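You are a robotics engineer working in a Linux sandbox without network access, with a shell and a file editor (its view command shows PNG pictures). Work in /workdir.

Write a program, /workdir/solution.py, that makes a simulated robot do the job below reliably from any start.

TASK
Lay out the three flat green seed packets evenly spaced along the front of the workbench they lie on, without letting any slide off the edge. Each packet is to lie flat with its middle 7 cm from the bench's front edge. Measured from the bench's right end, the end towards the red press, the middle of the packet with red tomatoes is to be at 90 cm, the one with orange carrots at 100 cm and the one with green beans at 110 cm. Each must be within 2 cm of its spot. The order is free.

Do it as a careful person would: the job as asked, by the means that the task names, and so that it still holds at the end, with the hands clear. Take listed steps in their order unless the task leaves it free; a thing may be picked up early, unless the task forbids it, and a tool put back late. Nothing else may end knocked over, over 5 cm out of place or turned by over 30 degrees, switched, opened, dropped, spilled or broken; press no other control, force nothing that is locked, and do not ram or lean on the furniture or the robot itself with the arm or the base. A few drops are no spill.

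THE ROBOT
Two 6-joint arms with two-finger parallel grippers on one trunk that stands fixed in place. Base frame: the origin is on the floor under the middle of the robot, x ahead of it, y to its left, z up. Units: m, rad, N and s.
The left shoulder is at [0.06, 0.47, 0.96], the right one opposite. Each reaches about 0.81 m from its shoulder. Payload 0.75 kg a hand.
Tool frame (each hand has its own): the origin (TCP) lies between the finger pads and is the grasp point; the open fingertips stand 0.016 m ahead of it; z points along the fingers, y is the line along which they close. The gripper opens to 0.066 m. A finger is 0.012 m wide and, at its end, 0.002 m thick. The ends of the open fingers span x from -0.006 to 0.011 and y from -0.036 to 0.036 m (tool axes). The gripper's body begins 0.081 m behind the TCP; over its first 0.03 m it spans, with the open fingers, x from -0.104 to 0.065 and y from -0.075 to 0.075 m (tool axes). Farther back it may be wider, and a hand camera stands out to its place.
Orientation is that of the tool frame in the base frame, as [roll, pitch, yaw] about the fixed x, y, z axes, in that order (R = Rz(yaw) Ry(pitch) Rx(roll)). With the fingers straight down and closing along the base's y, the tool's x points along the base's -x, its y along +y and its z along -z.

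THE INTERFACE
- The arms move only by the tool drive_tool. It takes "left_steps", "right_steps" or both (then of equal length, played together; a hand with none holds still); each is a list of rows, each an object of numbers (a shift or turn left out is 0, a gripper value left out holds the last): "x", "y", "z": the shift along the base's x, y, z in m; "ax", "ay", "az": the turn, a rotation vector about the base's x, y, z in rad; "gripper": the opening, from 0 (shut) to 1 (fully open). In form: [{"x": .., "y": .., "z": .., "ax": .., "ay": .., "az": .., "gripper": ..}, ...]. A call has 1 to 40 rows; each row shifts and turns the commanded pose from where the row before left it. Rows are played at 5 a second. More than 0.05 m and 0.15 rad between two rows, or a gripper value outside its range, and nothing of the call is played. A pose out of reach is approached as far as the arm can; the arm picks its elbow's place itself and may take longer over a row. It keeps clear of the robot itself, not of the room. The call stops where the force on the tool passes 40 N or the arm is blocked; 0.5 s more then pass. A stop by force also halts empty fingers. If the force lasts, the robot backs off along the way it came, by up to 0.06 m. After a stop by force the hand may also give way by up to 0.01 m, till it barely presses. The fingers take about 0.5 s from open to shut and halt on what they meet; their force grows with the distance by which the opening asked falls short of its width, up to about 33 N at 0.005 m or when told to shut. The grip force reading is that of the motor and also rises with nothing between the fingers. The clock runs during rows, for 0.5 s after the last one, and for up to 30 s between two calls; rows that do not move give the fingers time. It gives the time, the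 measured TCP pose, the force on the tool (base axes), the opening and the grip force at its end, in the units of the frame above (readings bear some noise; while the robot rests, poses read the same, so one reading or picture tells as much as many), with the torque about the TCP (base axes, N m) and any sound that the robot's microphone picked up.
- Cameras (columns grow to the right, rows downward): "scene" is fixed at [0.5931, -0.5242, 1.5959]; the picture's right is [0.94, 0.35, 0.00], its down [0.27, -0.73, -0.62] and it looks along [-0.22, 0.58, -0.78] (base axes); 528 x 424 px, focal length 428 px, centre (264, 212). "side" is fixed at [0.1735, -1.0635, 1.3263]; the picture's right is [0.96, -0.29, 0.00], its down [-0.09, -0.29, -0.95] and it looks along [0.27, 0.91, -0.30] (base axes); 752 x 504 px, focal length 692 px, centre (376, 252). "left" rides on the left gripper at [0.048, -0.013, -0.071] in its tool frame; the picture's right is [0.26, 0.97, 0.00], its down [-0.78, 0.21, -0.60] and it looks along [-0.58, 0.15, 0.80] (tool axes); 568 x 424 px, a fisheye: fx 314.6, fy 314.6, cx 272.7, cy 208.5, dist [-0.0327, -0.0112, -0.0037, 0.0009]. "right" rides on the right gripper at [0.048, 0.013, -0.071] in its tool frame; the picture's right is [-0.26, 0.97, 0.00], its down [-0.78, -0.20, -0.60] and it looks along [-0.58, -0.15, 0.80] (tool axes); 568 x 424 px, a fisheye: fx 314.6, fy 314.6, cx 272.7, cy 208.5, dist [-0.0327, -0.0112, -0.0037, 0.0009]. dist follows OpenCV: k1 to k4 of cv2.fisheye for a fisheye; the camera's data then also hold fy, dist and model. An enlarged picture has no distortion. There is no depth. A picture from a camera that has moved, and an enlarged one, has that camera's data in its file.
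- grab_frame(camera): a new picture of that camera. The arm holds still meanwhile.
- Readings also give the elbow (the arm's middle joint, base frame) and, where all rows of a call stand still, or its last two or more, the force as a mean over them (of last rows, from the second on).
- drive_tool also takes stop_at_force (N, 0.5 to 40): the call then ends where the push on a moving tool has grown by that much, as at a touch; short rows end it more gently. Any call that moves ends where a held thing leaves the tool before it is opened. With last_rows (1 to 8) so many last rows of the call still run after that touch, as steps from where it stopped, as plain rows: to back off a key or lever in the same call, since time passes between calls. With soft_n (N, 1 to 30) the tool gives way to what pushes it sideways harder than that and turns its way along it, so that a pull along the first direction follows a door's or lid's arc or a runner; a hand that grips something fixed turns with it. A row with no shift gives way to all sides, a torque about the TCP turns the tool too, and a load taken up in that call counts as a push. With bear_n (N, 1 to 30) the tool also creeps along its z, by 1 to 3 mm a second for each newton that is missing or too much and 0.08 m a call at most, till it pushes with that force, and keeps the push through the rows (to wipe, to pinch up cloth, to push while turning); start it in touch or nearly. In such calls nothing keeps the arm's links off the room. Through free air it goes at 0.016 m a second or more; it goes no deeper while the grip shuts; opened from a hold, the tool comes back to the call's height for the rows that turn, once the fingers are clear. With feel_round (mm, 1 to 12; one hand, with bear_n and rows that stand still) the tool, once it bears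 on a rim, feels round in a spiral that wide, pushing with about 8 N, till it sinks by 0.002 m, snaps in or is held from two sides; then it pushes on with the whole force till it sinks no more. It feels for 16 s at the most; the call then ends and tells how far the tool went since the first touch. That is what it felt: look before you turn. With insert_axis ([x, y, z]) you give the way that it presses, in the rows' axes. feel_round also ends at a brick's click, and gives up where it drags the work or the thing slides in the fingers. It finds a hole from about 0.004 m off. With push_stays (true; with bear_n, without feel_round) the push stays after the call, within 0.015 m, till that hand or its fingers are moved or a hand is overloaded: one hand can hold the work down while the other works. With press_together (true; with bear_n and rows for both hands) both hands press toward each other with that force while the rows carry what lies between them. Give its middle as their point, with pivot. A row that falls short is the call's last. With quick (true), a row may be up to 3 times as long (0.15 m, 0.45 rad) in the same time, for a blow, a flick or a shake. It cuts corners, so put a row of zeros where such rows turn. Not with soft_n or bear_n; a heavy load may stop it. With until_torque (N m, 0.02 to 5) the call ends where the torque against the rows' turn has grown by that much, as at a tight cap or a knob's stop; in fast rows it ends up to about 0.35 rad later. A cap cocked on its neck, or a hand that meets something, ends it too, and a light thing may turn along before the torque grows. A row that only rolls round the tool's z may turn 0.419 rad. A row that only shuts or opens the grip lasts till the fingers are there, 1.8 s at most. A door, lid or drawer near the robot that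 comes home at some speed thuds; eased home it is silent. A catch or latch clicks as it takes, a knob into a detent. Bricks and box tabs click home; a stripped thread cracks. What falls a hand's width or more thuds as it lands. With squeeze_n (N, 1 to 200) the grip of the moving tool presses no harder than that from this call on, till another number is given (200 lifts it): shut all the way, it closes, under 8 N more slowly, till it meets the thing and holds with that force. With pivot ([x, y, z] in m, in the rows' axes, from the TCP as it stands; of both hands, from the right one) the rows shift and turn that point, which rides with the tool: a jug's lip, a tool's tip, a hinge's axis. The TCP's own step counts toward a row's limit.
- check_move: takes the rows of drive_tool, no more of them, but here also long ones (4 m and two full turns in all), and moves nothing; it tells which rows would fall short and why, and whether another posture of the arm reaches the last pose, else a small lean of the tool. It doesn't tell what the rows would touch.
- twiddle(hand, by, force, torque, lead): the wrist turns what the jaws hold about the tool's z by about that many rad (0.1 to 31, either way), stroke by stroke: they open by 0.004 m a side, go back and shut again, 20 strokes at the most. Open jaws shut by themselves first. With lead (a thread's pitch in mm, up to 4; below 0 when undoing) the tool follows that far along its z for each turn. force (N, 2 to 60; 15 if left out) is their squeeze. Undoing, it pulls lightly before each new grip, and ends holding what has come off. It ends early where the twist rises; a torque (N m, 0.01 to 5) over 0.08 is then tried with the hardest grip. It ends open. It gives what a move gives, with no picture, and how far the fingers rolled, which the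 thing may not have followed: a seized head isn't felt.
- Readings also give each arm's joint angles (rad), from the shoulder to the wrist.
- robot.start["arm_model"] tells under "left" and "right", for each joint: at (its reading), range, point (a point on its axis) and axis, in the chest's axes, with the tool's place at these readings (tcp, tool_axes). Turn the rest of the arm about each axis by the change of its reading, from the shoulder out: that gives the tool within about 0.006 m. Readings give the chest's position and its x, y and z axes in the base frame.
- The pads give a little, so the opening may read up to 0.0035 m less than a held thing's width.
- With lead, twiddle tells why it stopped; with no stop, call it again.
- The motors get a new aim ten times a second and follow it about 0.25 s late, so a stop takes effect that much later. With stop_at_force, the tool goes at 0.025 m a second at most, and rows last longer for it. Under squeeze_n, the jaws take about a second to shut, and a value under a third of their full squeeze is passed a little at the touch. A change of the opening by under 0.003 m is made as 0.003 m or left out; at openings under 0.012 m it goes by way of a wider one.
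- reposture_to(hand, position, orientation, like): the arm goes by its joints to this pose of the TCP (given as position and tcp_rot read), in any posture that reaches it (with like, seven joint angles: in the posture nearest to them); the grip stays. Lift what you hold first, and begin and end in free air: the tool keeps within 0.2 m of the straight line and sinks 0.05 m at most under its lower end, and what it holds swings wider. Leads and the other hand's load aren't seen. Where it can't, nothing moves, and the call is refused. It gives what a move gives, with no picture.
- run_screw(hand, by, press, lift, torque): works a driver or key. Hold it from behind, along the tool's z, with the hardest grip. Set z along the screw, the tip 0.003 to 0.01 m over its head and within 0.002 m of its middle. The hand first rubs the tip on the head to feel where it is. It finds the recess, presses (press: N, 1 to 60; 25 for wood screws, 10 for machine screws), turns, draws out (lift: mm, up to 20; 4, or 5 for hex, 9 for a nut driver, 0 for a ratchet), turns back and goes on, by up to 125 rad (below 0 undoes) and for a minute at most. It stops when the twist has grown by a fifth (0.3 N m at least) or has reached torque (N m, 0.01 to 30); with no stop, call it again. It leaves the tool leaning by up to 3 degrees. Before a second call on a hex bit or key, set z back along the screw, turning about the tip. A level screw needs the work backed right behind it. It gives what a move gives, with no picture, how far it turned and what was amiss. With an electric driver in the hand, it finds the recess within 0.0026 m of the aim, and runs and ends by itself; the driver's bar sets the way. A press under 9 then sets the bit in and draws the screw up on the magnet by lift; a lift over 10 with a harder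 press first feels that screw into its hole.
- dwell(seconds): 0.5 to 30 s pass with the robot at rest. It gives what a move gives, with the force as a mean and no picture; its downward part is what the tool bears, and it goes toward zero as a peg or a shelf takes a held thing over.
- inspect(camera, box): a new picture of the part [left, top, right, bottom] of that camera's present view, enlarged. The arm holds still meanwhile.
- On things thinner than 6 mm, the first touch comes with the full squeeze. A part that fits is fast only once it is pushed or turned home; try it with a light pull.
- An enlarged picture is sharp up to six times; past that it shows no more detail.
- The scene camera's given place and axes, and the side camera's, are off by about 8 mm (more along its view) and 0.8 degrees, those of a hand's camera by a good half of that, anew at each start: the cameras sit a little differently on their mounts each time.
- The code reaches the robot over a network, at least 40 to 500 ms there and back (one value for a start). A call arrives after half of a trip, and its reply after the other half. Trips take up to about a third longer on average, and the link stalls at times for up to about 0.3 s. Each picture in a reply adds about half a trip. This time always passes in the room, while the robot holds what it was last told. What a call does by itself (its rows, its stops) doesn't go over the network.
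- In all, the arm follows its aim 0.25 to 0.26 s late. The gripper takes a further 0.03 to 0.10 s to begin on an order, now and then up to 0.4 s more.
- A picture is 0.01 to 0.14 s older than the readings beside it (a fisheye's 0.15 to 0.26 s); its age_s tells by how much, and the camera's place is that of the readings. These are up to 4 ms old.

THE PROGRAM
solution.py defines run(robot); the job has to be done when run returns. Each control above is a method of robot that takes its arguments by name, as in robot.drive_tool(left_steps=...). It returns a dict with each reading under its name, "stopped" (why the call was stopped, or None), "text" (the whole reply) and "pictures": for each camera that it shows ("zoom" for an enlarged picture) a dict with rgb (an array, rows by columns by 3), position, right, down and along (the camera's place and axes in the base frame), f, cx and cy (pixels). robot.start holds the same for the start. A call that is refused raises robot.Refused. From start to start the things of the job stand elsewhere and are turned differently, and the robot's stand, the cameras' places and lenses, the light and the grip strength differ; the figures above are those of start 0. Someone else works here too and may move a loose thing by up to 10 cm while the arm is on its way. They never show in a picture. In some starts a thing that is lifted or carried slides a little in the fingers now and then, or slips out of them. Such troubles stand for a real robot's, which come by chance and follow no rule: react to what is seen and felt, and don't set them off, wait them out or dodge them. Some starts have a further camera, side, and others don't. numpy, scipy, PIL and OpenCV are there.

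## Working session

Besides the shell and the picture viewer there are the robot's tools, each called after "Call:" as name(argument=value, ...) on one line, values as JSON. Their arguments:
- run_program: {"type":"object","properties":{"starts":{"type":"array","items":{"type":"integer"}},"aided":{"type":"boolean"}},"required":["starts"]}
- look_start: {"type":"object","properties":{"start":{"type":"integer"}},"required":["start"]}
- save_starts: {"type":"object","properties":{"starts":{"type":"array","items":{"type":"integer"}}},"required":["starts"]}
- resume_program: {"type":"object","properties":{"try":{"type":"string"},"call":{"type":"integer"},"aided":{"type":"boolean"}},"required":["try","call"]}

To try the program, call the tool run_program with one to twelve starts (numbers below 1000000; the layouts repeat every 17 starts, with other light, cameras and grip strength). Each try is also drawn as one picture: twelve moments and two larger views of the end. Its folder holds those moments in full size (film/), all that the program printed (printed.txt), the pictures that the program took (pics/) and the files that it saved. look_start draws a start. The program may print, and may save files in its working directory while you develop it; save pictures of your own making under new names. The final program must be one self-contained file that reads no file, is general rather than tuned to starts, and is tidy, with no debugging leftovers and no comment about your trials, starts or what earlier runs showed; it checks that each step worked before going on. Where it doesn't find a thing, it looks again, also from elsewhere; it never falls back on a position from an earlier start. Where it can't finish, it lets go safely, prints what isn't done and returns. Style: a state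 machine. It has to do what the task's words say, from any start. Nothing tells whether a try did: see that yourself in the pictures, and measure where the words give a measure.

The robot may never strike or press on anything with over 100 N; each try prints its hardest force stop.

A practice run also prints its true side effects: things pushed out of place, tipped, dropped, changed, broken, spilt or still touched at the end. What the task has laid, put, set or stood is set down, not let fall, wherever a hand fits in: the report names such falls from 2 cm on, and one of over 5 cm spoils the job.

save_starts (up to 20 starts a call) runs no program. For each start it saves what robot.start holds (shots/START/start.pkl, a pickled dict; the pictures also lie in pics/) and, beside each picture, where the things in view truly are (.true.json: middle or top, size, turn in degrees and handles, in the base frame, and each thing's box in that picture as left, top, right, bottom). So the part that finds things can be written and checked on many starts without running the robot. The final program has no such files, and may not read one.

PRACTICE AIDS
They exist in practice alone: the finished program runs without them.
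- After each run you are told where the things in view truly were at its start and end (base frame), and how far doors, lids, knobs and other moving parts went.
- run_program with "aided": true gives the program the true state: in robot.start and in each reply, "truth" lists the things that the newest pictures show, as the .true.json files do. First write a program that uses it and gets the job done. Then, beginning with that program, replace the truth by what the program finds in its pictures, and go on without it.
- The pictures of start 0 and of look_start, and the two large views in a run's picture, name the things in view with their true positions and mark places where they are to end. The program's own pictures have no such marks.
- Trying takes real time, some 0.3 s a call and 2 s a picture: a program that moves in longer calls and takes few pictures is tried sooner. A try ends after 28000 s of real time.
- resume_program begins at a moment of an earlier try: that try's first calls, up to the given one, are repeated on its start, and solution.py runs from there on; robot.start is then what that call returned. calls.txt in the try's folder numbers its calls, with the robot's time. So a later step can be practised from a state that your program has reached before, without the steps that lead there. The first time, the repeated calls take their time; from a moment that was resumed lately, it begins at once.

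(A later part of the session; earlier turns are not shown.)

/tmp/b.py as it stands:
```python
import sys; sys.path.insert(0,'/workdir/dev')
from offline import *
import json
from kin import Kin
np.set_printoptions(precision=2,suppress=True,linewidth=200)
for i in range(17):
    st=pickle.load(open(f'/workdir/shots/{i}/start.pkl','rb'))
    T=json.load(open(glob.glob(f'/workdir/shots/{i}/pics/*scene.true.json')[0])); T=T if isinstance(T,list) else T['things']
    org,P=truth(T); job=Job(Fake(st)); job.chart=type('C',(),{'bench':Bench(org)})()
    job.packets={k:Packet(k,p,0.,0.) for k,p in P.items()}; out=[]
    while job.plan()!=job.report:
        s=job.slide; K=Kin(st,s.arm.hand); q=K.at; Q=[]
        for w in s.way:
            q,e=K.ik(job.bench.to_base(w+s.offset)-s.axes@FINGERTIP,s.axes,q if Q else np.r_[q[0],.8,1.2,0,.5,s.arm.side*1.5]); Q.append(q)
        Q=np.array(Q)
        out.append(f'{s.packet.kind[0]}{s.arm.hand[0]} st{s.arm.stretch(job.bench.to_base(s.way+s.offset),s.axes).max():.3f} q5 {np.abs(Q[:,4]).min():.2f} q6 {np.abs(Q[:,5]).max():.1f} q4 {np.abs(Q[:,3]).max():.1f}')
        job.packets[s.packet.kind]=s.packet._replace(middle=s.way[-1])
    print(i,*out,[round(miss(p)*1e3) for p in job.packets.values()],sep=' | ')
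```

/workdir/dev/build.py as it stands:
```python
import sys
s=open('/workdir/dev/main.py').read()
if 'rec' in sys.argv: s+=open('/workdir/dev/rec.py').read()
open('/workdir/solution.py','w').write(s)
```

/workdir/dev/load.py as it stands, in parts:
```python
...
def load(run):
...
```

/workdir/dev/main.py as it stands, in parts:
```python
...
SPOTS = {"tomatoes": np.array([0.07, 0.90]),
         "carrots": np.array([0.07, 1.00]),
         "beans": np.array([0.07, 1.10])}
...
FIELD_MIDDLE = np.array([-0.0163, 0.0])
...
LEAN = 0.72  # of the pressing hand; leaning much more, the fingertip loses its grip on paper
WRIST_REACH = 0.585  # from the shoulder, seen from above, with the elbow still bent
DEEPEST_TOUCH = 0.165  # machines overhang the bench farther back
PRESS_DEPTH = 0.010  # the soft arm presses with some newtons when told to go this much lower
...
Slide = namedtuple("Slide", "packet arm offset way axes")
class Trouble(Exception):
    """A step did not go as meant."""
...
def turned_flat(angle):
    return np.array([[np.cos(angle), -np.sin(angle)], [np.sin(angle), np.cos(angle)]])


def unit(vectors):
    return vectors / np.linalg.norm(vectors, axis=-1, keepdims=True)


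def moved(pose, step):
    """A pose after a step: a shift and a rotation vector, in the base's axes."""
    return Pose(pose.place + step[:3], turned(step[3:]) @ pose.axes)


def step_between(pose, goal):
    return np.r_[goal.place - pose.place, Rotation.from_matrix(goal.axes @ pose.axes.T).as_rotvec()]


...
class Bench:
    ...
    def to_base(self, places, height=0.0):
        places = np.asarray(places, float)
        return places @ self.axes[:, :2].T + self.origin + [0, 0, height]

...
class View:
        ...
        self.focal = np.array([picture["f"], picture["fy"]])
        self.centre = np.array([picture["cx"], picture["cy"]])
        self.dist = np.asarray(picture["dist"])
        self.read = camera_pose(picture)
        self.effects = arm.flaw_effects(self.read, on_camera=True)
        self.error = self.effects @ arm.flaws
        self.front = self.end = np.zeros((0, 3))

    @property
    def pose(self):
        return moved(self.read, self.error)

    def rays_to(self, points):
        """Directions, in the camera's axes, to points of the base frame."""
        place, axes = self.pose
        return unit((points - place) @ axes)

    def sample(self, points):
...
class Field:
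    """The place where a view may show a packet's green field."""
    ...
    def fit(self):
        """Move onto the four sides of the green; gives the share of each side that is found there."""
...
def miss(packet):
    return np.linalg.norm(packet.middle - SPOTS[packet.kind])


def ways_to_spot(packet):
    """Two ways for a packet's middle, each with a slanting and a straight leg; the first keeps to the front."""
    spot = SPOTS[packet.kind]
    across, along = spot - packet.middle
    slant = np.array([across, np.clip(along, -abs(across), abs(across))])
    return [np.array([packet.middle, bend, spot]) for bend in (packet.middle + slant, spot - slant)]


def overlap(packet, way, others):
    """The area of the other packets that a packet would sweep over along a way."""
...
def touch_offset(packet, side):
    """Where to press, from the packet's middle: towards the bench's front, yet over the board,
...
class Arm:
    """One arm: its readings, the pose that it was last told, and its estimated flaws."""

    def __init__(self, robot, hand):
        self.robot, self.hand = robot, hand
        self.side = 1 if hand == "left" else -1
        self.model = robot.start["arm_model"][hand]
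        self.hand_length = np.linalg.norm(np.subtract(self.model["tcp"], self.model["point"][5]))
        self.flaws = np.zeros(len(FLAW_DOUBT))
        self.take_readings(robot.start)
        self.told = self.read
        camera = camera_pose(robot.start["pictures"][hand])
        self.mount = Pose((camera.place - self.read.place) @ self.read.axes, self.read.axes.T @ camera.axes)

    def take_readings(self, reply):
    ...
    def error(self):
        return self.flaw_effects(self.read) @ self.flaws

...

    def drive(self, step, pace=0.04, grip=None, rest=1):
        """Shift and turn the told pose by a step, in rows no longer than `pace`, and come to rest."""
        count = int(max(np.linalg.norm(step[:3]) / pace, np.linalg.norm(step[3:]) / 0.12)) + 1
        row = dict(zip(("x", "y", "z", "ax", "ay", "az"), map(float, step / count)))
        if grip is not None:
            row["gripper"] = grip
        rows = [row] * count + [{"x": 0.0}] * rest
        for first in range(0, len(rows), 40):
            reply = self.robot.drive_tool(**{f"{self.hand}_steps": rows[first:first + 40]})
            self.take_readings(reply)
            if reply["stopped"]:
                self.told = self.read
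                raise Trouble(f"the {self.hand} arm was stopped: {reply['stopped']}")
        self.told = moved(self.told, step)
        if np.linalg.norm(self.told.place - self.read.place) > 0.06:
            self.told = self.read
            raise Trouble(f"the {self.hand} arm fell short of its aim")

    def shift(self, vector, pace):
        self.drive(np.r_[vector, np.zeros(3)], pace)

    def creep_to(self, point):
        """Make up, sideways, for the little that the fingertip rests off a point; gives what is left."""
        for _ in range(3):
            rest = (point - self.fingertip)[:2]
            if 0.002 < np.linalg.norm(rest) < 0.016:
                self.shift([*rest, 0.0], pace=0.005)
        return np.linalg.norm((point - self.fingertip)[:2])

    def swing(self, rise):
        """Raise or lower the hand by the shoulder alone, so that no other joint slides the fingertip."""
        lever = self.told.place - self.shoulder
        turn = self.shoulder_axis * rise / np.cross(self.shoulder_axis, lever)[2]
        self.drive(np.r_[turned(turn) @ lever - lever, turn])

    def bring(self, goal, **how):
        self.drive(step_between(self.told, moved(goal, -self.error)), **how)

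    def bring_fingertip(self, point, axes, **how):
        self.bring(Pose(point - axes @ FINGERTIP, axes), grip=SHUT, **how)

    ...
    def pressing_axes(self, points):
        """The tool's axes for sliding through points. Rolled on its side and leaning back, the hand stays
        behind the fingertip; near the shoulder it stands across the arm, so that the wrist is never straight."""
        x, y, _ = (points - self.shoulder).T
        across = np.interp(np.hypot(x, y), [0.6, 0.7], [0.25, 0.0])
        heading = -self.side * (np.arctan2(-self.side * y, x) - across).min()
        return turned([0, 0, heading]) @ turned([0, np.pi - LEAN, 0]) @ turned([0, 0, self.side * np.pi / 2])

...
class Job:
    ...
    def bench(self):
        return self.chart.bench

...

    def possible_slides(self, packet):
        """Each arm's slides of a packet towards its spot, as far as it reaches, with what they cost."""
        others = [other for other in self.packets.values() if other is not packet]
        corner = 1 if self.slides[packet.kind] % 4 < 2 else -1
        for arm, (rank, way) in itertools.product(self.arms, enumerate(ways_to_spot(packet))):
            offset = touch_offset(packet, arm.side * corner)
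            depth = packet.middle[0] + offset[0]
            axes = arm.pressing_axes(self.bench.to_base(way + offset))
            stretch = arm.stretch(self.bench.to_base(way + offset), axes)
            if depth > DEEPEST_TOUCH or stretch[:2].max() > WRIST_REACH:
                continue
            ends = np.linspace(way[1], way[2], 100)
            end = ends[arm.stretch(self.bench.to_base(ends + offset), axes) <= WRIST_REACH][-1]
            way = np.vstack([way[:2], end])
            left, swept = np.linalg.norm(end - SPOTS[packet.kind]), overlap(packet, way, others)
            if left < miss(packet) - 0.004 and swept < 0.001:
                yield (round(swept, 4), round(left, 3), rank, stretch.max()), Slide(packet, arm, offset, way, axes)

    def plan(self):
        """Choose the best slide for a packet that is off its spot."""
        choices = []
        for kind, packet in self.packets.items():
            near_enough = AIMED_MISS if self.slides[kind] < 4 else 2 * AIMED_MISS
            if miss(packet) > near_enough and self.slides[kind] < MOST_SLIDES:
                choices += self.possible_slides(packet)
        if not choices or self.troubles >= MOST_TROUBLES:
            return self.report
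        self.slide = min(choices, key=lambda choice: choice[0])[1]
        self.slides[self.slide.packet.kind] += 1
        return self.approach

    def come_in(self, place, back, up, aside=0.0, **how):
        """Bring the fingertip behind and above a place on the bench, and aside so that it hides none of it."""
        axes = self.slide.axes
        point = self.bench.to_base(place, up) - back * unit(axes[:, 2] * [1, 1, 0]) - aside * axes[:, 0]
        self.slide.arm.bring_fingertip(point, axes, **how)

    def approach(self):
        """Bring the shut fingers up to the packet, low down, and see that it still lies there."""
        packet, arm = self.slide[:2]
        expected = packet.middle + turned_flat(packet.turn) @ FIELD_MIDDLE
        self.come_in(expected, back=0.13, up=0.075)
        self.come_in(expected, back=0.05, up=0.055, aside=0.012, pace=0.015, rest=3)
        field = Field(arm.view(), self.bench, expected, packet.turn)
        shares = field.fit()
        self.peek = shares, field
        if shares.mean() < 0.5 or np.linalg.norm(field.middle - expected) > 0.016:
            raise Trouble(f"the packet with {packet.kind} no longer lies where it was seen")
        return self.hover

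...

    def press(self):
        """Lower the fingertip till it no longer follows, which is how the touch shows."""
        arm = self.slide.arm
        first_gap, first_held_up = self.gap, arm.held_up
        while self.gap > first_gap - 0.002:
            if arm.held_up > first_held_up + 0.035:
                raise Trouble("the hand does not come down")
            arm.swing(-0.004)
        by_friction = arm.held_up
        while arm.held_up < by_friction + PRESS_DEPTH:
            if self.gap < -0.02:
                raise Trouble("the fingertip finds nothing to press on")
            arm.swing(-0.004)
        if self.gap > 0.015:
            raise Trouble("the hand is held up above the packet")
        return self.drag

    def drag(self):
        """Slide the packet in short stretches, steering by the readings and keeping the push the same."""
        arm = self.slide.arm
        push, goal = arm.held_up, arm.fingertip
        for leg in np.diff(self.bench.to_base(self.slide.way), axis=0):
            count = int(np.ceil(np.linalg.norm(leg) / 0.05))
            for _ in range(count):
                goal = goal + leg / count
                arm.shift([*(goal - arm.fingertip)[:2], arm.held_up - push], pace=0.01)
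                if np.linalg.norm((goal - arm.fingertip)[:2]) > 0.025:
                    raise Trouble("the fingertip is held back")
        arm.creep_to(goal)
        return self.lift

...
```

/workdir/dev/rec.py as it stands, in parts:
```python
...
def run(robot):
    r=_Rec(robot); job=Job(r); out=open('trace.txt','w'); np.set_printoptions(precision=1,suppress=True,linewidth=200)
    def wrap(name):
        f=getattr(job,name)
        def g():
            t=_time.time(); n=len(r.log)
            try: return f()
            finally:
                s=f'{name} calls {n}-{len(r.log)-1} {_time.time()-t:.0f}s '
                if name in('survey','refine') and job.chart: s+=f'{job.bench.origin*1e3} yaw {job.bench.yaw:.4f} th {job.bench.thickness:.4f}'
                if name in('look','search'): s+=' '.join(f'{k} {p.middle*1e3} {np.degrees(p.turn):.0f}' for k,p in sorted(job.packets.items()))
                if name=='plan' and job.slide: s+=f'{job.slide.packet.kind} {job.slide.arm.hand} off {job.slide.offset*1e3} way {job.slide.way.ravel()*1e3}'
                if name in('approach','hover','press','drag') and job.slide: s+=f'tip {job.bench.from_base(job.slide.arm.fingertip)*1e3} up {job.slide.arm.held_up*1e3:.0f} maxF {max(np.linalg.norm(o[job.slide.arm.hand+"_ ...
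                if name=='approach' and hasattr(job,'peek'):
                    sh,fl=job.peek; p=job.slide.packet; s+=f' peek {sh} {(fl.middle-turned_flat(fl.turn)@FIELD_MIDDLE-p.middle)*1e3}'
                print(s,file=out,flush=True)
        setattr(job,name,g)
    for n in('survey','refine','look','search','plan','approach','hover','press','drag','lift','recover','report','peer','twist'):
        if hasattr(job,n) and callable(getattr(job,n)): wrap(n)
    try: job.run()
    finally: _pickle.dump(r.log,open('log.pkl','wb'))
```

```bash
cd /workdir; for s in 13 0 3 22; do echo == $s; cut -c1-160 runs/013_start$s/trace.txt | grep -v '^lift'; done
```

```text
== 13
survey calls 1-18 33s [  550.1 -1015.    854.9] yaw 0.0087 th 0.0396
refine calls 19-24 24s [  547.5 -1014.2   856.1] yaw 0.0092 th 0.0363
look calls 25-28 12s beans [ 117.1 1247. ] -0 carrots [ 72.  867.7] 0 tomatoes [ 95.9 670.3] -0
plan calls 29-28 0s beans left off [-34.8   0. ] way [ 117.1 1247.    70.  1199.9   70.  1100. ]
approach calls 29-31 7s tip [  44.2 1244.5   55.8] up 1 maxF 16 peek [1. 1. 1. 1.] [-4.4 -4.5]
hover calls 32-33 3s tip [  81.6 1247.4   18. ] up -1 maxF 17
press calls 34-39 6s tip [  82.6 1248.     6. ] up 11 maxF 19
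drag calls 40-43 10s tip [  36.9 1102.1    6.5] up 11 maxF 22
look calls 47-50 8s beans [  71.6 1100.8] -1 carrots [ 72.1 867.6] -0 tomatoes [ 95.8 670.5] 0
plan calls 51-50 0s carrots right off [-30.   0.] way [  72.1  867.6   70.   869.7   70.  1000. ]
approach calls 51-53 7s tip [  1.5 861.4  55.5] up 1 maxF 14 peek [1.  0.9 0.4 1. ] [-3.4  1.8]
hover calls 54-55 3s tip [ 42.5 868.8  20.4] up 1 maxF 19
press calls 56-61 8s tip [ 43.8 866.3   6.4] up 11 maxF 19
drag calls 62-65 9s tip [ 42.2 997.9   6.4] up 11 maxF 27
look calls 69-72 8s beans [  71.  1101.1] -1 carrots [ 70.6 998.9] 1 tomatoes [ 95.9 670.5] 0
plan calls 73-72 0s tomatoes right off [-30.  -0.] way [ 95.9 670.5  70.  696.3  70.  900. ]
approach calls 73-75 6s tip [ 26.3 684.   56.9] up 2 maxF 15 peek [1.  1.  0.8 0.8] [-1.5  1. ]
hover calls 76-77 3s tip [ 65.6 670.5  21.9] up 2 maxF 17
press calls 78-84 8s tip [ 66.1 669.8   6.4] up 15 maxF 17
drag calls 85-90 14s tip [ 41.3 898.8   6.4] up 15 maxF 21
look calls 94-97 7s beans [  71.5 1101.2] -1 carrots [ 70.2 999.1] 1 tomatoes [ 68.  903.8] 1
plan calls 98-97 0s 
report calls 98-97 0s 
== 0
survey calls 1-18 36s [ 478.5 -964.5  860.9] yaw 0.0067 th 0.0428
refine calls 19-24 23s [ 476.5 -964.7  859.7] yaw 0.0071 th 0.0353
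look calls 25-28 11s beans [  57.5 1240.8] 0 carrots [ 67.6 935.6] 0 tomatoes [ 82.5 731.4] 0
plan calls 29-28 0s beans left off [-27.5  -0. ] way [  57.5 1240.8   70.  1228.3   70.  1100. ]
approach calls 29-31 7s tip [ -15.7 1237.1   55.2] up 1 maxF 12 peek [1.  1.  0.4 0.6] [6.5 3.6]
hover calls 32-33 3s tip [  30.5 1240.4   19.5] up 0 maxF 14
press calls 34-41 9s tip [  30.9 1242.     1.3] up 14 maxF 15
drag calls 42-45 9s tip [  45.1 1101.9    1.3] up 13 maxF 19
look calls 49-52 8s beans [  71.4 1096.8] -1 carrots [ 67.5 935.4] -0 tomatoes [ 82.5 731.3] 0
plan calls 53-52 0s carrots left off [-30.   0.] way [  67.5  935.4   70.   937.9   70.  1000. ]
approach calls 53-55 7s tip [ -1.9 954.5  51.1] up -3 maxF 20 peek [0.9 0.8 0.5 0.8] [8.6 2.4]
hover calls 56-57 4s tip [ 37.7 935.6  15.7] up -3 maxF 25
press calls 58-64 9s tip [ 39.  936.4   1.7] up 11 maxF 26
drag calls 65-67 6s tip [ 41.6 999.5   1.8] up 11 maxF 24
look calls 71-74 9s beans [  71.7 1096.8] -1 carrots [  71.6 1001.4] -1 tomatoes [ 82.5 731.2] -0
plan calls 75-74 0s tomatoes right off [-30.  -0.] way [ 82.5 731.2  70.  743.7  70.  900. ]
approach calls 75-77 7s tip [  9.9 729.3  58. ] up 3 maxF 12 peek [1.  1.  0.5 0. ] [ 1.7 -5.6]
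hover calls 78-79 3s tip [ 53.4 732.   22.2] up 2 maxF 13
press calls 80-88 10s tip [ 53.5 729.8  -0.7] up 16 maxF 14
drag calls 89-93 12s tip [ 41.5 899.1  -0.5] up 16 maxF 21
look calls 97-100 7s beans [  71.7 1096.5] -1 carrots [  71.6 1001.3] -1 tomatoes [ 70.4 904.2] 2
plan calls 101-100 0s 
report calls 101-100 0s 
== 3
survey calls 1-18 37s [  520.4 -1028.3   859.7] yaw -0.0095 th 0.0373
refine calls 19-24 25s [  521.8 -1027.4   859.9] yaw -0.0079 th 0.0367
look calls 25-28 13s beans [  61.5 1235.2] 0 carrots [ 98.2 905.2] 0 tomatoes [ 52.7 674.5] -0
plan calls 29-28 0s beans left off [-30.   0.] way [  61.5 1235.2   70.  1226.7   70.  1100. ]
approach calls 29-31 7s tip [ -11.1 1236.6   58.5] up 4 maxF 17 peek [1. 1. 1. 1.] [ 0.4 -3.4]
hover calls 32-33 4s tip [  32.4 1233.7   23.3] up 4 maxF 18
press calls 34-40 8s tip [  32.8 1235.9    6.4] up 15 maxF 18
drag calls 41-44 11s tip [  43.  1099.8    6.5] up 15 maxF 25
look calls 48-51 8s beans [  72.  1096.5] -1 carrots [ 98.1 905.2] 0 tomatoes [ 52.8 674.4] -0
plan calls 52-51 0s carrots right off [-30.   0.] way [  98.1  905.2   70.   933.3   70.  1000. ]
approach calls 52-54 7s tip [ 28.5 893.4  54.5] up -0 maxF 18 peek [1.  0.9 0.5 0.9] [5.7 2.3]
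hover calls 55-56 4s tip [ 69.4 906.7  17. ] up -3 maxF 21
press calls 57-63 9s tip [ 71.2 904.7   1.2] up 10 maxF 24
drag calls 64-64 2s tip [ 63.2 911.7   1.4] up 9 maxF 20
recover calls 65-64 0s 
look calls 68-71 9s beans [  72.1 1096.4] -1 carrots [156.4 976.3] 0 tomatoes [ 52.8 674.5] -0
plan calls 72-71 0s carrots right off [-44.4 -19.3] way [ 156.4  976.3   70.  1000.    70.  1000. ]
approach calls 72-74 8s tip [ 89.2 953.9  50.5] up -4 maxF 27 peek [1.  0.8 0.6 0.9] [5.8 3.1]
hover calls 75-76 4s tip [111.9 956.8  14.2] up -5 maxF 30
press calls 77-82 8s tip [114.6 957.    3.2] up 8 maxF 30
drag calls 83-84 5s tip [ 29.7 981.7   2.7] up 7 maxF 26
look calls 88-91 9s beans [  72.4 1096.5] -1 carrots [  68.  1003.9] 0 tomatoes [ 53.  674.5] -0
plan calls 92-91 0s tomatoes right off [-23.   0.] way [ 53.  674.5  70.  691.5  70.  900. ]
approach calls 92-94 7s tip [-18.5 685.7  55.3] up 1 maxF 13 peek [1.  1.  0.6 1. ] [6.2 0.9]
hover calls 95-96 4s tip [ 30.5 674.7  19.1] up -0 maxF 15
press calls 97-103 8s tip [ 30.4 672.4   2.7] up 12 maxF 15
drag calls 104-109 16s tip [ 49.1 897.9   2.7] up 11 maxF 21
look calls 113-116 8s beans [  72.  1096.5] -1 carrots [  68.2 1003.9] -0 tomatoes [ 71.6 903.4] 0
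plan calls 117-116 0s 
report calls 117-116 0s 
== 22
survey calls 1-18 39s [ 538.5 -963.3  858. ] yaw 0.0113 th 0.0382
refine calls 19-24 24s [ 539.3 -963.1  857.3] yaw 0.0118 th 0.0370
look calls 25-28 12s beans [  54.5 1264.9] 0 carrots [ 58.7 861.3] -0 tomatoes [ 52.7 679.5] 0
plan calls 29-28 0s beans left off [-24.5   0. ] way [  54.5 1264.9   70.  1249.3   70.  1100. ]
approach calls 29-31 7s tip [ -19.2 1259.6   54.8] up 1 maxF 14 peek [1.  1.  0.8 0.6] [4.6 4.4]
hover calls 32-33 4s tip [  30.3 1263.6   19.6] up 1 maxF 16
press calls 34-41 13s tip [  30.5 1265.1    2.1] up 15 maxF 17
drag calls 42-46 14s tip [  46.7 1099.2    2.3] up 15 maxF 20
look calls 50-53 9s beans [  70.4 1094.8] -2 carrots [ 58.7 861.9] -0 tomatoes [ 52.7 679.9] 0
plan calls 54-53 0s carrots right off [-28.7   0. ] way [ 58.7 861.9  70.  873.1  70.  998.7]
approach calls 54-56 8s tip [-12.2 850.5  52.3] up -3 maxF 18 peek [1.  0.9 0.4 0.9] [ 0.7 -0.6]
hover calls 57-58 4s tip [ 31.2 863.   17.3] up -3 maxF 20
press calls 59-65 8s tip [ 32.6 862.1   1.9] up 10 maxF 21
drag calls 66-69 9s tip [ 44.9 998.1   1.6] up 10 maxF 33
recover calls 73-72 0s 
look calls 74-77 9s beans [  69.8 1094.7] -2 carrots [  67.8 1004. ] 1 tomatoes [ 52.8 679.6] 0
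plan calls 78-77 0s tomatoes right off [-22.8  -0. ] way [ 52.8 679.6  70.  696.9  70.  900. ]
approach calls 78-80 7s tip [-18.1 688.1  69.5] up 14 maxF 15 peek [1.  1.  0.9 0.6] [ 1.1 -0.3]
hover calls 81-82 3s tip [ 30.4 679.3  33.8] up 14 maxF 15
press calls 83-93 14s tip [ 28.7 677.1   1.9] up 27 maxF 15
drag calls 94-99 14s tip [ 45.7 898.    1.9] up 27 maxF 25
look calls 103-106 8s beans [  69.8 1095. ] -1 carrots [  67.8 1004.1] 1 tomatoes [ 68.7 904.1] 2
plan calls 107-106 0s 
report calls 107-106 0s 
```

```bash
cd /workdir && cat > dev/calls.py <<'E'
import sys,pickle,numpy as np
np.set_printoptions(precision=1,suppress=True,linewidth=200)
run,h,a,b=sys.argv[1],sys.argv[2],int(sys.argv[3]),int(sys.argv[4])
L=pickle.load(open(f'/workdir/runs/{run}/log.pkl','rb'))
for i,(n,k,o) in enumerate(L):
    if a<=i<=b and h+'_steps' in k:
        R=k[h+'_steps']; s=np.array([[r.get(c,0) for c in('x','y','z','ax','ay','az')] for r in R]).sum(0)
        print(i,len(R),s*1e3,'pos',np.array(o[h+'_position'])*1e3,'F',np.array(o[h+'_ft_force']),np.round(o[h+'_joint angles'],2).tolist(),o['stopped'] and o['text'][:600])
E
python3 dev/calls.py 013_start22 right 62 80; echo; python3 dev/calls.py 013_start3 right 52 70
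```

```text
62 2 [-0.4 -0.3 -4.  -4.1  5.1  0. ] pos [ 553.3 -115.   873.1] F [-12.9  -9.8   2.3] [0.68, 0.61, 0.0, 1.45, -0.39, 0.45, -0.96] None
63 2 [-0.4 -0.4 -4.  -4.1  5.1  0. ] pos [ 553.8 -115.2  872.9] F [-13.  -10.2   3.6] [0.68, 0.62, 0.0, 1.45, -0.4, 0.45, -0.96] None
64 2 [-0.5 -0.4 -4.  -4.1  5.1 -0. ] pos [ 554.8 -114.9  872.8] F [-2.6 -1.4  7.9] [0.68, 0.62, 0.0, 1.45, -0.4, 0.44, -0.96] None
65 2 [-0.5 -0.4 -4.  -4.1  5.1 -0. ] pos [ 555.2 -114.6  872.6] F [-15.3 -11.9   7.9] [0.68, 0.62, 0.0, 1.44, -0.4, 0.44, -0.96] None
66 3 [11.1 11.4  0.   0.   0.   0. ] pos [ 567.5 -105.   872.4] F [-15.3 -14.2   7.7] [0.68, 0.67, 0.0, 1.35, -0.37, 0.48, -0.99] None
67 6 [-1.7 43.6 -0.2  0.   0.   0. ] pos [569.6 -65.  872.6] F [-13.9 -16.9   7.5] [0.73, 0.76, 0.0, 1.18, -0.38, 0.58, -0.95] None
68 6 [-3.6 45.3  0.2  0.   0.   0. ] pos [566.7 -20.  872.9] F [-16.1 -20.3   7.5] [0.8, 0.88, 0.0, 0.95, -0.38, 0.7, -0.92] None
69 6 [-0.6 42.   0.3  0.   0.   0. ] pos [567.6  21.2 872.9] F [-19.  -26.    6.9] [0.85, 1.07, 0.0, 0.58, -0.36, 0.89, -0.94] None
70 3 [  3.2   3.6  45.2  47.8 -42.3   0. ] pos [562.3  25.9 873.5] F [-5.1 -7.2 -2.2] [0.86, 1.07, 0.0, 0.58, -0.35, 0.9, -0.94] None
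71 2 [  0.6   0.7  15.   16.  -13.9   0. ] pos [562.1  27.3 885.3] F [ 5.3  5.9 -6.2] [0.86, 1.06, 0.0, 0.57, -0.35, 0.91, -0.94] None
72 2 [  0.4   0.5  15.   16.  -13.8   0. ] pos [563.9  29.1 905.4] F [5.1 5.1 1.8] [0.86, 1.03, 0.0, 0.57, -0.36, 0.9, -0.94] clock: 125.4
left_position: [0.383, 0.2, 1.0959]
left_tcp_rot: [3.035, 0.494, 2.877]
left_ft_force: [-1.8, 2.7, -2.4]
left_ft_torque: [-0.15, -0.05, -0.09]
left_finger_gap: 0.0
left_grip_force: 22.5
left_joint angles: [0.866, -0.033, 0.0, 1.573, -0.38, 1.265, 0.679]
left_elbow: [0.0918, 0.4319, 1.2619]
right_position: [0.5639, 0.0291, 0.9054]
right_tcp_rot: [-2.424, 0.045, -1.194]
right_ft_force: [5.1, 5.1, 1.8]
right_ft_torque: [-0.21, 0.3, -0.09]
right_finger_gap: 0.0
right_grip_force: 21.8
right_joint angles: [0.859, 1.03, 0.0, 0.567, -0.358, 0.904, -0.944]
right_elbow: [0.2479, -0.2519, 1.
73 5 [-90.5 -42.5  20.    0.    0.    0. ] pos [475.6 -14.4 915.9] F [14.8 19.8 -1.5] [0.94, 0.61, 0.0, 1.32, -0.56, 0.66, -0.64] None
76 18 [  -79.2  -131.    177.8   736.1   328.3 -1475.8] pos [ 396.7 -136.8 1101. ] F [-1.5 -0.7 -8.6] [0.97, 0.22, 0.0, 1.23, -0.46, 1.46, 0.77] None
78 13 [  35.1 -162.6 -156.6 -781.2 -175.1 1143.2] pos [ 429.3 -303.3  957.4] F [11.6  9.1 -1.4] [0.6, -0.09, 0.0, 2.22, -0.8, 0.51, -0.37] None
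79 9 [ 77.9  20.6 -20.5  10.9   3.9   9.7] pos [ 503.2 -285.8  940.4] F [-12.4  -5.5   1.9] [0.52, 0.14, 0.0, 1.99, -0.76, 0.44, -0.48] None

52 16 [  93.9   14.8 -156.9 -758.3 -359.6 1462.8] pos [ 478.2 -176.   950. ] F [-2.3  0.5  4.7] [0.66, 0.2, 0.0, 1.85, -0.34, 0.41, -1.04] None
53 9 [ 69.1  41.7 -18.3   4.8   3.6  -8.4] pos [ 546.4 -136.3  927.7] F [-14.8 -10.2  -0.7] [0.64, 0.47, 0.0, 1.52, -0.24, 0.48, -1.15] None
55 8 [ 37.    9.8 -35.   -0.1  -1.   -0. ] pos [ 580.7 -127.3  890.3] F [-15.6  -9.6   3.1] [0.61, 0.63, 0.0, 1.37, -0.22, 0.47, -1.2] None
56 3 [5.5 2.4 0.  0.  0.  0. ] pos [ 587.5 -123.5  890.2] F [-17.7 -11.8   1.1] [0.61, 0.65, 0.0, 1.33, -0.2, 0.48, -1.21] None
57 2 [-0.4 -0.3 -4.  -3.6  5.2  0. ] pos [ 588.  -124.1  886.5] F [-13.5  -7.3   2.4] [0.61, 0.66, 0.0, 1.33, -0.2, 0.48, -1.21] None
58 2 [-0.4 -0.3 -4.  -3.6  5.2  0. ] pos [ 588.5 -125.5  883.4] F [-11.4  -7.8   3.1] [0.61, 0.66, 0.0, 1.33, -0.22, 0.48, -1.19] None
59 2 [-0.4 -0.3 -4.  -3.6  5.2  0. ] pos [ 588.4 -125.8  880.1] F [-8.3 -7.3  3.1] [0.61, 0.67, 0.0, 1.33, -0.22, 0.48, -1.19] None
60 2 [-0.4 -0.3 -4.  -3.6  5.2  0. ] pos [ 587.2 -125.8  875.2] F [-14.6 -11.    1.1] [0.61, 0.68, 0.0, 1.33, -0.21, 0.48, -1.2] None
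61 2 [-0.4 -0.3 -4.  -3.6  5.2  0. ] pos [ 587.5 -126.   874.7] F [-12.9  -8.2   5.3] [0.61, 0.68, 0.0, 1.32, -0.22, 0.48, -1.2] None
62 2 [-0.5 -0.3 -4.  -3.6  5.2 -0. ] pos [ 588.7 -125.3  874.7] F [-18.9 -14.    6.6] [0.61, 0.68, 0.0, 1.31, -0.22, 0.49, -1.2] None
63 2 [-0.5 -0.3 -4.  -3.6  5.2 -0. ] pos [ 589.5 -125.2  874.6] F [-0.6 -0.3 12.1] [0.61, 0.68, 0.0, 1.31, -0.22, 0.49, -1.2] None
64 5 [-27.8  28.3   0.    0.    0.    0. ] pos [ 580.7 -117.6  874.3] F [18.5 -0.1  7.7] [0.64, 0.67, 0.0, 1.34, -0.34, 0.48, -1.04] None
65 3 [  4.2   3.1  45.2  43.2 -57.6  -0. ] pos [563.7 -97.4 881.8] F [ 5.4  5.2 -8.2] [0.68, 0.66, 0.0, 1.34, -0.32, 0.49, -1.05] None
66 2 [  0.8   0.6  15.   15.1 -18.5   0. ] pos [564.1 -96.5 897.2] F [ 8.6  6.6 -6.2] [0.69, 0.63, 0.0, 1.34, -0.32, 0.5, -1.04] None
67 5 [-91.2 -41.1  20.    0.    0.    0. ] pos [ 474.7 -136.1  929.8] F [13.9 11.6 -2.8] [0.75, 0.3, 0.0, 1.79, -0.52, 0.41, -0.79] None
70 18 [  -88.1   -59.7   159.2   757.2   417.5 -1440.5] pos [ 388.1 -191.6 1090.8] F [ 2.1  0.7 -7.8] [0.88, 0.01, 0.0, 1.54, -0.4, 1.27, 0.69] None
```

```bash
cd /workdir && python3 - <<'E'
p='/workdir/dev/main.py'; s=open(p).read()
def rep(a,b):
    global s
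    assert s.count(a)==1,a
    s=s.replace(a,b)
def between(a,b,new):
    global s
    i=s.index(a); j=s.index(b,i); s=s[:i]+new+s[j:]
between('WRIST_REACH =','DEEPEST_TOUCH','''EASY_REACH, FULL_REACH = 0.565, 0.59  # of the wrist from the shoulder, seen from above
''')
rep('''    """One arm: its readings, the pose that it was last told, and its estimated flaws."""''','''    """One arm: its readings and its estimated flaws."""''')
rep('''        self.told = self.read
        camera =''','''        self.held_up = 0.0  # by how much the hand has stayed above where it was told, summed over its moves
        camera =''')
between('''    @property
    def held_up''','    def shift(self','''    def drive(self, step, pace=0.04, grip=None, rest=1):
        """Shift and turn the hand by a step, in rows no longer than `pace`, and come to rest."""
        aim = self.read.place + step[:3]
        count = int(max(np.linalg.norm(step[:3]) / pace, np.linalg.norm(step[3:]) / 0.12)) + 1
        row = dict(zip(("x", "y", "z", "ax", "ay", "az"), map(float, step / count)))
        if grip is not None:
            row["gripper"] = grip
        rows = [row] * count + [{"x": 0.0}] * rest
        for first in range(0, len(rows), 40):
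            reply = self.robot.drive_tool(**{f"{self.hand}_steps": rows[first:first + 40]})
            self.take_readings(reply)
            if reply["stopped"]:
                raise Trouble(f"the {self.hand} arm was stopped: {reply['stopped']}")
        self.held_up += self.read.place[2] - aim[2]
        if np.linalg.norm(aim - self.read.place) > 0.08:
            raise Trouble(f"the {self.hand} arm fell short of its aim")

''')
rep("lever = self.told.place - self.shoulder","lever = self.read.place - self.shoulder")
rep("step_between(self.told, moved(goal, -self.error))","step_between(self.read, moved(goal, -self.error))")
between('    def possible_slides','    def plan','''    def possible_slides(self, packet):
        """Each arm's slides of a packet towards its spot, as far as it reaches, with what they cost."""
        others = [other for other in self.packets.values() if other is not packet]
        for arm, (rank, way) in itertools.product(self.arms, enumerate(ways_to_spot(packet))):
            offset = touch_offset(packet, arm.side)
            places = np.vstack([np.linspace(way[0], way[1], 100), np.linspace(way[1], way[2], 100)])
            points = self.bench.to_base(places + offset)
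            axes = arm.pressing_axes(points)
            stretch = arm.stretch(points, axes)
            if stretch[0] > FULL_REACH or packet.middle[0] + offset[0] > DEEPEST_TOUCH:
                continue
            last = np.cumprod(stretch <= max(stretch[0], EASY_REACH)).sum() - 1
            way = places[[0, min(last, 99), last]]
            left, swept = np.linalg.norm(way[-1] - SPOTS[packet.kind]), overlap(packet, way, others)
            if left < miss(packet) - 0.004 and swept < 0.001:
                yield (round(swept, 4), round(left, 3), rank, stretch.max()), Slide(packet, arm, offset, way, axes)

''')
between('    def come_in','    def press(self)','''    def approach(self):
        """Bring the shut fingertip in from the front, low down, till it is just above where it is to press."""
        packet, arm, offset, _, axes = self.slide
        point = self.bench.to_base(packet.middle + offset)
        for back, up, pace in ((0.11, 0.075, 0.04), (0.04, 0.04, 0.015), (0.0, 0.02, 0.008)):
            arm.bring_fingertip(point + [0, 0, up] - back * unit(axes[:, 2] * [1, 1, 0]), axes, pace=pace)
        if arm.creep_to(point) > 0.008:
            raise Trouble("the hand does not get over the packet")
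        return self.press

''')
rep('''            raise Trouble("the hand is held up above the packet")
        return self.drag
''','''            raise Trouble("the hand is held up above the packet")
        return self.confirm

    def confirm(self):
        """See that the packet is still under the fingertip, now that nobody can move it."""
        packet, arm = self.slide[:2]
        view = arm.view()
        view.error[2] -= self.gap
        expected = packet.middle + turned_flat(packet.turn) @ FIELD_MIDDLE
        field = Field(view, self.bench, expected, packet.turn)
        shares = field.fit()
        self.peek = shares, field
        if min(shares[:2].max(), shares[2:].max()) < 0.0 or np.linalg.norm(field.middle - expected) > 0.016:
            raise Trouble(f"the packet with {packet.kind} no longer lies where it was seen")
        return self.drag
''')
open(p,'w').write(s)
p='/workdir/dev/rec.py'; s=open(p).read()
s=s.replace("'approach','hover','press','drag','lift'","'approach','confirm','press','drag','lift'").replace("if name=='approach' and hasattr","if name=='confirm' and hasattr")
s=s.replace("if name in('approach','hover','press','drag') and job.slide: s+=","if name in('approach','press','drag') and job.slide: s+=")
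open(p,'w').write(s)
E
python3 dev/build.py rec; python3 /tmp/b.py | cut -c1-200 | sed -n '4,7p;11p;14p'
```

```text
3 | bl st0.515 q5 0.32 q6 0.6 q4 0.8 | cr st0.544 q5 0.41 q6 1.2 q4 0.4 | tr st0.513 q5 0.27 q6 0.4 q4 1.0 | [0, 0, 0]
4 | bl st0.483 q5 0.27 q6 0.5 q4 1.0 | cr st0.515 q5 0.32 q6 0.6 q4 0.8 | tr st0.480 q5 0.25 q6 0.1 q4 1.2 | [0, 0, 0]
5 | bl st0.496 q5 0.28 q6 0.5 q4 0.9 | cr st0.565 q5 0.38 q6 0.9 q4 0.5 | cl st0.534 q5 0.48 q6 1.4 q4 0.2 | tr st0.538 q5 0.28 q6 0.5 q4 0.9 | [0, 0, 0]
6 | bl st0.429 q5 0.26 q6 0.2 q4 1.2 | cl st0.531 q5 0.38 q6 0.8 q4 0.6 | tr st0.532 q5 0.26 q6 0.5 q4 1.0 | [0, 0, 0]
10 | bl st0.516 q5 0.32 q6 0.6 q4 0.8 | cr st0.545 q5 0.39 q6 1.0 q4 0.4 | tr st0.491 q5 0.33 q6 0.7 q4 0.7 | [0, 0, 0]
13 | bl st0.516 q5 0.38 q6 0.8 q4 0.8 | cr st0.552 q5 0.38 q6 0.8 q4 0.6 | tr st0.510 q5 0.30 q6 0.5 q4 1.0 | [0, 0, 0]
```

Call:
run_program(starts=[3,22,30])

```text
start 3: the program ran to its end; ended at 156 s after 96 calls; force stops 0; side effects: none; picture: runs/014_start3/film.png
truly, at the start (base frame, m): seed packet middle [0.628, -0.117, 0.861], turned -90.0 degrees; machine bench top [0.6, -0.02, 0.86], turned -90.0 degrees; seed packet middle [0.583, -0.347, 0.861], turned -90.0 degrees; seed packet middle [0.592, 0.212, 0.861], turned -90.0 degrees; wire wheel shield middle [0.667, 0.15, 1.105], turned to -0.0 degrees (shut 0.0, open 80.0); bench grinder stop button middle [0.698, 0.27, 0.91], slid to -0.0 (shut 0.0, open 0.003); wire wheel middle [0.78, 0.15, 1.01], turned to 0.0 degrees (shut 0.0, open 360.0); bench grinder start button middle [0.698, 0.33, 0.91], slid to -0.0 (shut 0.0, open 0.003)
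truly, at the end (base frame, m): seed packet middle [0.601, -0.017, 0.861], turned -89.0 degrees; machine bench top [0.6, -0.02, 0.86], turned -90.0 degrees; seed packet middle [0.6, -0.118, 0.861], turned -89.0 degrees; seed packet middle [0.602, 0.075, 0.861], turned -91.0 degrees; wire wheel shield middle [0.667, 0.15, 1.105], turned to -0.0 degrees (shut 0.0, open 80.0); bench grinder stop button middle [0.698, 0.27, 0.91], slid to -0.0 (shut 0.0, open 0.003); wire wheel middle [0.78, 0.15, 1.01], turned to 0.0 degrees (shut 0.0, open 360.0); bench grinder start button middle [0.698, 0.33, 0.91], slid to -0.0 (shut 0.0, open 0.003); grinding wheel shield middle [0.712, 0.45, 1.159], turned to 80.0 degrees (shut 0.0, open 80.0); sanding disc middle [0.83, -0.24, 1.05], turned to 0.0 degrees (shut 0.0, open 360.0)
truly, parts that move: wire wheel shield turns from 0 (shut) to 80 (open) degrees: -0 at the start, -0 to -0 on the way, -0 at the end; bench grinder stop button slides from 0 (shut) to 3 (open) mm: -0 at the start, -0 to -0 on the way, -0 at the end; wire wheel turns from 0 (shut) to 360 (open) degrees: 0 at the start, 0 to 0 on the way, 0 at the end; bench grinder start button slides from 0 (shut) to 3 (open) mm: -0 at the start, -0 to -0 on the way, -0 at the end; grinding wheel shield turns from 0 (shut) to 80 (open) degrees: 80 at the start, 80 to 80 on the way, 80 at the end; grinding wheel turns from 0 (shut) to 360 (open) degrees: 0 at the start, 0 to 0 on the way, 0 at the end; arbor press ram slides from 0 (shut) to 67 (open) mm: -0 at the start, -0 to -0 on the way, -0 at the end; pressed bearing slides from 0 (shut) to 11 (open) mm: 0 at the start, 0 to 0 on the way, 0 at the end
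Done: the packet with tomatoes is seen 3 mm from its spot.
Done: the packet with carrots is seen 5 mm from its spot.
Done: the packet with beans is seen 3 mm from its spot.

start 22: the program ran to its end; ended at 198 s after 118 calls; force stops 0; side effects: none; picture: runs/014_start22/film.png
truly, at the start (base frame, m): seed packet middle [0.589, -0.108, 0.861], turned -90.0 degrees; machine bench top [0.6, 0.03, 0.86], turned -90.0 degrees; seed packet middle [0.583, -0.29, 0.861], turned -90.0 degrees; seed packet middle [0.585, 0.295, 0.861], turned -90.0 degrees; wire wheel shield middle [0.667, 0.2, 1.105], turned to -0.0 degrees (shut 0.0, open 80.0); pressed bearing middle [0.66, -0.85, 0.91], slid to 0.0 (shut 0.0, open 0.011); bearing housing middle [0.66, -0.85, 0.882], turned -90.0 degrees; arbor press ram middle [0.74, -0.69, 1.096], slid to -0.0 (shut 0.0, open 0.067); bench grinder stop button middle [0.698, 0.32, 0.91], slid to -0.0 (shut 0.0, open 0.003)
truly, at the end (base frame, m): seed packet middle [0.602, 0.029, 0.861], turned -89.0 degrees; machine bench top [0.6, 0.03, 0.86], turned -90.0 degrees; seed packet middle [0.601, -0.068, 0.861], turned -87.0 degrees; seed packet middle [0.602, 0.126, 0.861], turned -91.0 degrees; wire wheel shield middle [0.667, 0.2, 1.105], turned to -0.0 degrees (shut 0.0, open 80.0); bench grinder stop button middle [0.698, 0.32, 0.91], slid to -0.0 (shut 0.0, open 0.003); wire wheel middle [0.78, 0.2, 1.01], turned to 0.0 degrees (shut 0.0, open 360.0); bench grinder start button middle [0.698, 0.38, 0.91], slid to -0.0 (shut 0.0, open 0.003); sanding disc middle [0.83, -0.19, 1.05], turned to 0.0 degrees (shut 0.0, open 360.0)
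truly, parts that move: wire wheel shield turns from 0 (shut) to 80 (open) degrees: -0 at the start, -0 to -0 on the way, -0 at the end; pressed bearing slides from 0 (shut) to 11 (open) mm: 0 at the start, 0 to 0 on the way, 0 at the end; arbor press ram slides from 0 (shut) to 67 (open) mm: -0 at the start, -0 to -0 on the way, -0 at the end; bench grinder stop button slides from 0 (shut) to 3 (open) mm: -0 at the start, -0 to -0 on the way, -0 at the end; grinding wheel shield turns from 0 (shut) to 80 (open) degrees: 80 at the start, 80 to 80 on the way, 80 at the end; nail slides from 0 (shut) to 23 (open) mm: 0 at the start, 0 to 0 on the way, 0 at the end; bench grinder start button slides from 0 (shut) to 3 (open) mm: -0 at the start, -0 to -0 on the way, -0 at the end; grinding wheel turns from 0 (shut) to 360 (open) degrees: 0 at the start, 0 to 0 on the way, 0 at the end
Done: the packet with tomatoes is seen 3 mm from its spot.
Done: the packet with carrots is seen 2 mm from its spot.
Done: the packet with beans is seen 5 mm from its spot.

start 30: the program ran to its end; ended at 170 s after 99 calls; force stops 0; side effects: none; picture: runs/014_start30/film.png
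truly, at the start (base frame, m): seed packet middle [0.602, -0.153, 0.861], turned -90.0 degrees; machine bench top [0.6, -0.02, 0.86], turned -90.0 degrees; seed packet middle [0.626, -0.35, 0.861], turned -90.0 degrees; seed packet middle [0.647, 0.227, 0.861], turned -90.0 degrees; wire wheel shield middle [0.667, 0.15, 1.105], turned to -0.0 degrees (shut 0.0, open 80.0)
truly, at the end (base frame, m): seed packet middle [0.598, -0.018, 0.861], turned -89.0 degrees; machine bench top [0.6, -0.02, 0.86], turned -90.0 degrees; seed packet middle [0.598, -0.116, 0.861], turned -88.0 degrees; seed packet middle [0.601, 0.077, 0.861], turned -91.0 degrees; wire wheel shield middle [0.667, 0.15, 1.105], turned to -0.0 degrees (shut 0.0, open 80.0); bench grinder stop button middle [0.698, 0.27, 0.91], slid to -0.0 (shut 0.0, open 0.003); wire wheel middle [0.78, 0.15, 1.01], turned to 0.0 degrees (shut 0.0, open 360.0); bench grinder start button middle [0.698, 0.33, 0.91], slid to -0.0 (shut 0.0, open 0.003); sanding disc middle [0.83, -0.24, 1.05], turned to 0.0 degrees (shut 0.0, open 360.0); grinding wheel shield middle [0.712, 0.45, 1.159], turned to 80.0 degrees (shut 0.0, open 80.0)
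truly, parts that move: wire wheel shield turns from 0 (shut) to 80 (open) degrees: -0 at the start, -0 to -0 on the way, -0 at the end; grinding wheel shield turns from 0 (shut) to 80 (open) degrees: 80 at the start, 80 to 80 on the way, 80 at the end; bench grinder start button slides from 0 (shut) to 3 (open) mm: -0 at the start, -0 to -0 on the way, -0 at the end; bench grinder stop button slides from 0 (shut) to 3 (open) mm: -0 at the start, -0 to -0 on the way, -0 at the end; grinding wheel turns from 0 (shut) to 360 (open) degrees: 0 at the start, 0 to 0 on the way, 0 at the end; arbor press ram slides from 0 (shut) to 67 (open) mm: -0 at the start, -0 to -0 on the way, -0 at the end; pressed bearing slides from 0 (shut) to 11 (open) mm: 0 at the start, 0 to 0 on the way, 0 at the end; wire wheel turns from 0 (shut) to 360 (open) degrees: 0 at the start, 0 to 0 on the way, 0 at the end
Done: the packet with tomatoes is seen 5 mm from its spot.
Done: the packet with carrots is seen 3 mm from its spot.
Done: the packet with beans is seen 3 mm from its spot.
```

```bash
cd /workdir; F=""; for s in 3 22 30; do echo == $s; cut -c1-160 runs/014_start$s/trace.txt | grep -E '^(plan|appr|press|conf)'; for n in $(grep ^confirm runs/014_start$s/trace.txt | sed -E 's/confirm calls ([0-9]+).*/\1/'); do F="$F runs/014_start$s:$n"; done; done; python3 - $F <<'E'
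import sys,pickle,cv2,numpy as np
T=[]
for a in sys.argv[1:]:
    r,n=a.split(':'); L=pickle.load(open(r+'/log.pkl','rb')); o=L[int(n)][2]['pictures']; h=[k for k in o][0]
    im=np.ascontiguousarray(np.asarray(o[h]['rgb'],np.uint8)[:260,60:500,::-1]); cv2.putText(im,f'{r[-7:]} {n} {h}',(5,250),0,.6,(0,255,255),2); T.append(im)
while len(T)%4: T.append(T[0]*0)
cv2.imwrite('/tmp/s.png',np.vstack([np.hstack(T[i:i+4]) for i in range(0,len(T),4)]))
E
```

```text
== 3
plan calls 29-28 0s beans left off [-30.  -0.] way [  61.5 1234.1   70.  1225.5   70.  1100. ]
approach calls 29-33 11s tip [  31.9 1234.8   16.4] up -1 maxF 17
press calls 34-39 7s tip [  29.8 1236.8    6.4] up 14 maxF 14
confirm calls 40-40 1s  peek [1.  0.4 1.  0. ] [-4.5 -0.9]
plan calls 52-51 0s carrots right off [-30.   0.] way [  97.5  904.4   70.   932.    70.  1000. ]
approach calls 52-54 10s tip [ 66.6 903.9  18.2] up -2 maxF 17
press calls 55-61 11s tip [ 69.  904.2   3. ] up 11 maxF 20
confirm calls 62-62 1s  peek [1.  0.3 0.1 1. ] [6.7 2.5]
plan calls 73-72 0s tomatoes right off [-23.1  -0. ] way [ 53.1 674.2  70.  691.1  70.  900. ]
approach calls 73-75 8s tip [ 30.8 673.4  20.7] up -0 maxF 14
press calls 76-82 10s tip [ 31.9 673.2   2.8] up 10 maxF 16
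confirm calls 83-83 1s  peek [0.7 0.5 0.  1. ] [ 5.  -0.1]
plan calls 97-96 0s 
== 22
plan calls 29-28 0s beans left off [-24.6  -0. ] way [  54.6 1265.2   70.  1249.8   70.  1100. ]
approach calls 29-31 8s tip [  29.8 1265.7   18. ] up 1 maxF 15
press calls 32-39 11s tip [  31.4 1265.1    1.8] up 17 maxF 17
confirm calls 40-40 1s  peek [0.9 0.4 1.  0. ] [7.3 7. ]
plan calls 52-51 0s carrots right off [-29.1  -0. ] way [ 59.1 861.8  59.1 982.7  59.1 982.7]
approach calls 52-54 10s tip [ 30.5 863.   19.4] up -3 maxF 19
press calls 55-62 11s tip [ 31.3 862.8   1.7] up 11 maxF 20
confirm calls 63-63 1s  peek [1.  0.3 0.1 1. ] [2.4 1.4]
plan calls 75-74 0s carrots left off [-29.4   0. ] way [  59.4  986.4   70.   997.    70.  1000. ]
approach calls 75-77 10s tip [ 30.6 987.3  18.2] up -2 maxF 23
press calls 78-84 10s tip [ 31.2 987.1   3.1] up 11 maxF 23
confirm calls 85-85 1s  peek [0.9 0.1 0.5 0.3] [6.5 3.8]
plan calls 95-94 0s tomatoes right off [-23.1   0. ] way [ 53.1 680.   70.  696.8  70.  900. ]
approach calls 95-97 8s tip [ 29.4 680.3  19.2] up -0 maxF 15
press calls 98-104 10s tip [ 30.3 679.    1.7] up 10 maxF 19
confirm calls 105-105 1s  peek [0.8 0.4 0.  1. ] [ 2.1 -1. ]
plan calls 119-118 0s 
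== 30
plan calls 29-28 0s beans left off [-34.7   0. ] way [ 117. 1247.   70. 1200.   70. 1100.]
approach calls 29-33 11s tip [  83.2 1246.8   17.9] up -0 maxF 17
press calls 34-40 10s tip [  82.2 1245.7    3.5] up 13 maxF 16
confirm calls 41-41 1s  peek [1.  0.4 1.  0.1] [-0.1  3.2]
plan calls 54-53 0s carrots right off [-30.   0.] way [  72.   867.9   70.   870.    70.  1000. ]
approach calls 54-56 9s tip [ 43.4 867.4  20.5] up -2 maxF 17
press calls 57-63 10s tip [ 43.4 867.7   4.3] up 10 maxF 18
confirm calls 64-64 1s  peek [1.  0.4 0.1 1. ] [-1.6  3.8]
plan calls 76-75 0s tomatoes right off [-30.  -0.] way [ 96.2 670.8  70.  697.   70.  900. ]
approach calls 76-78 9s tip [ 65.8 670.4  18.2] up -1 maxF 15
press calls 79-85 11s tip [ 67.1 670.5   4.8] up 14 maxF 15
confirm calls 86-86 1s  peek [0.8 0.5 0.  1. ] [-0.1  3.2]
plan calls 100-99 0s 
```

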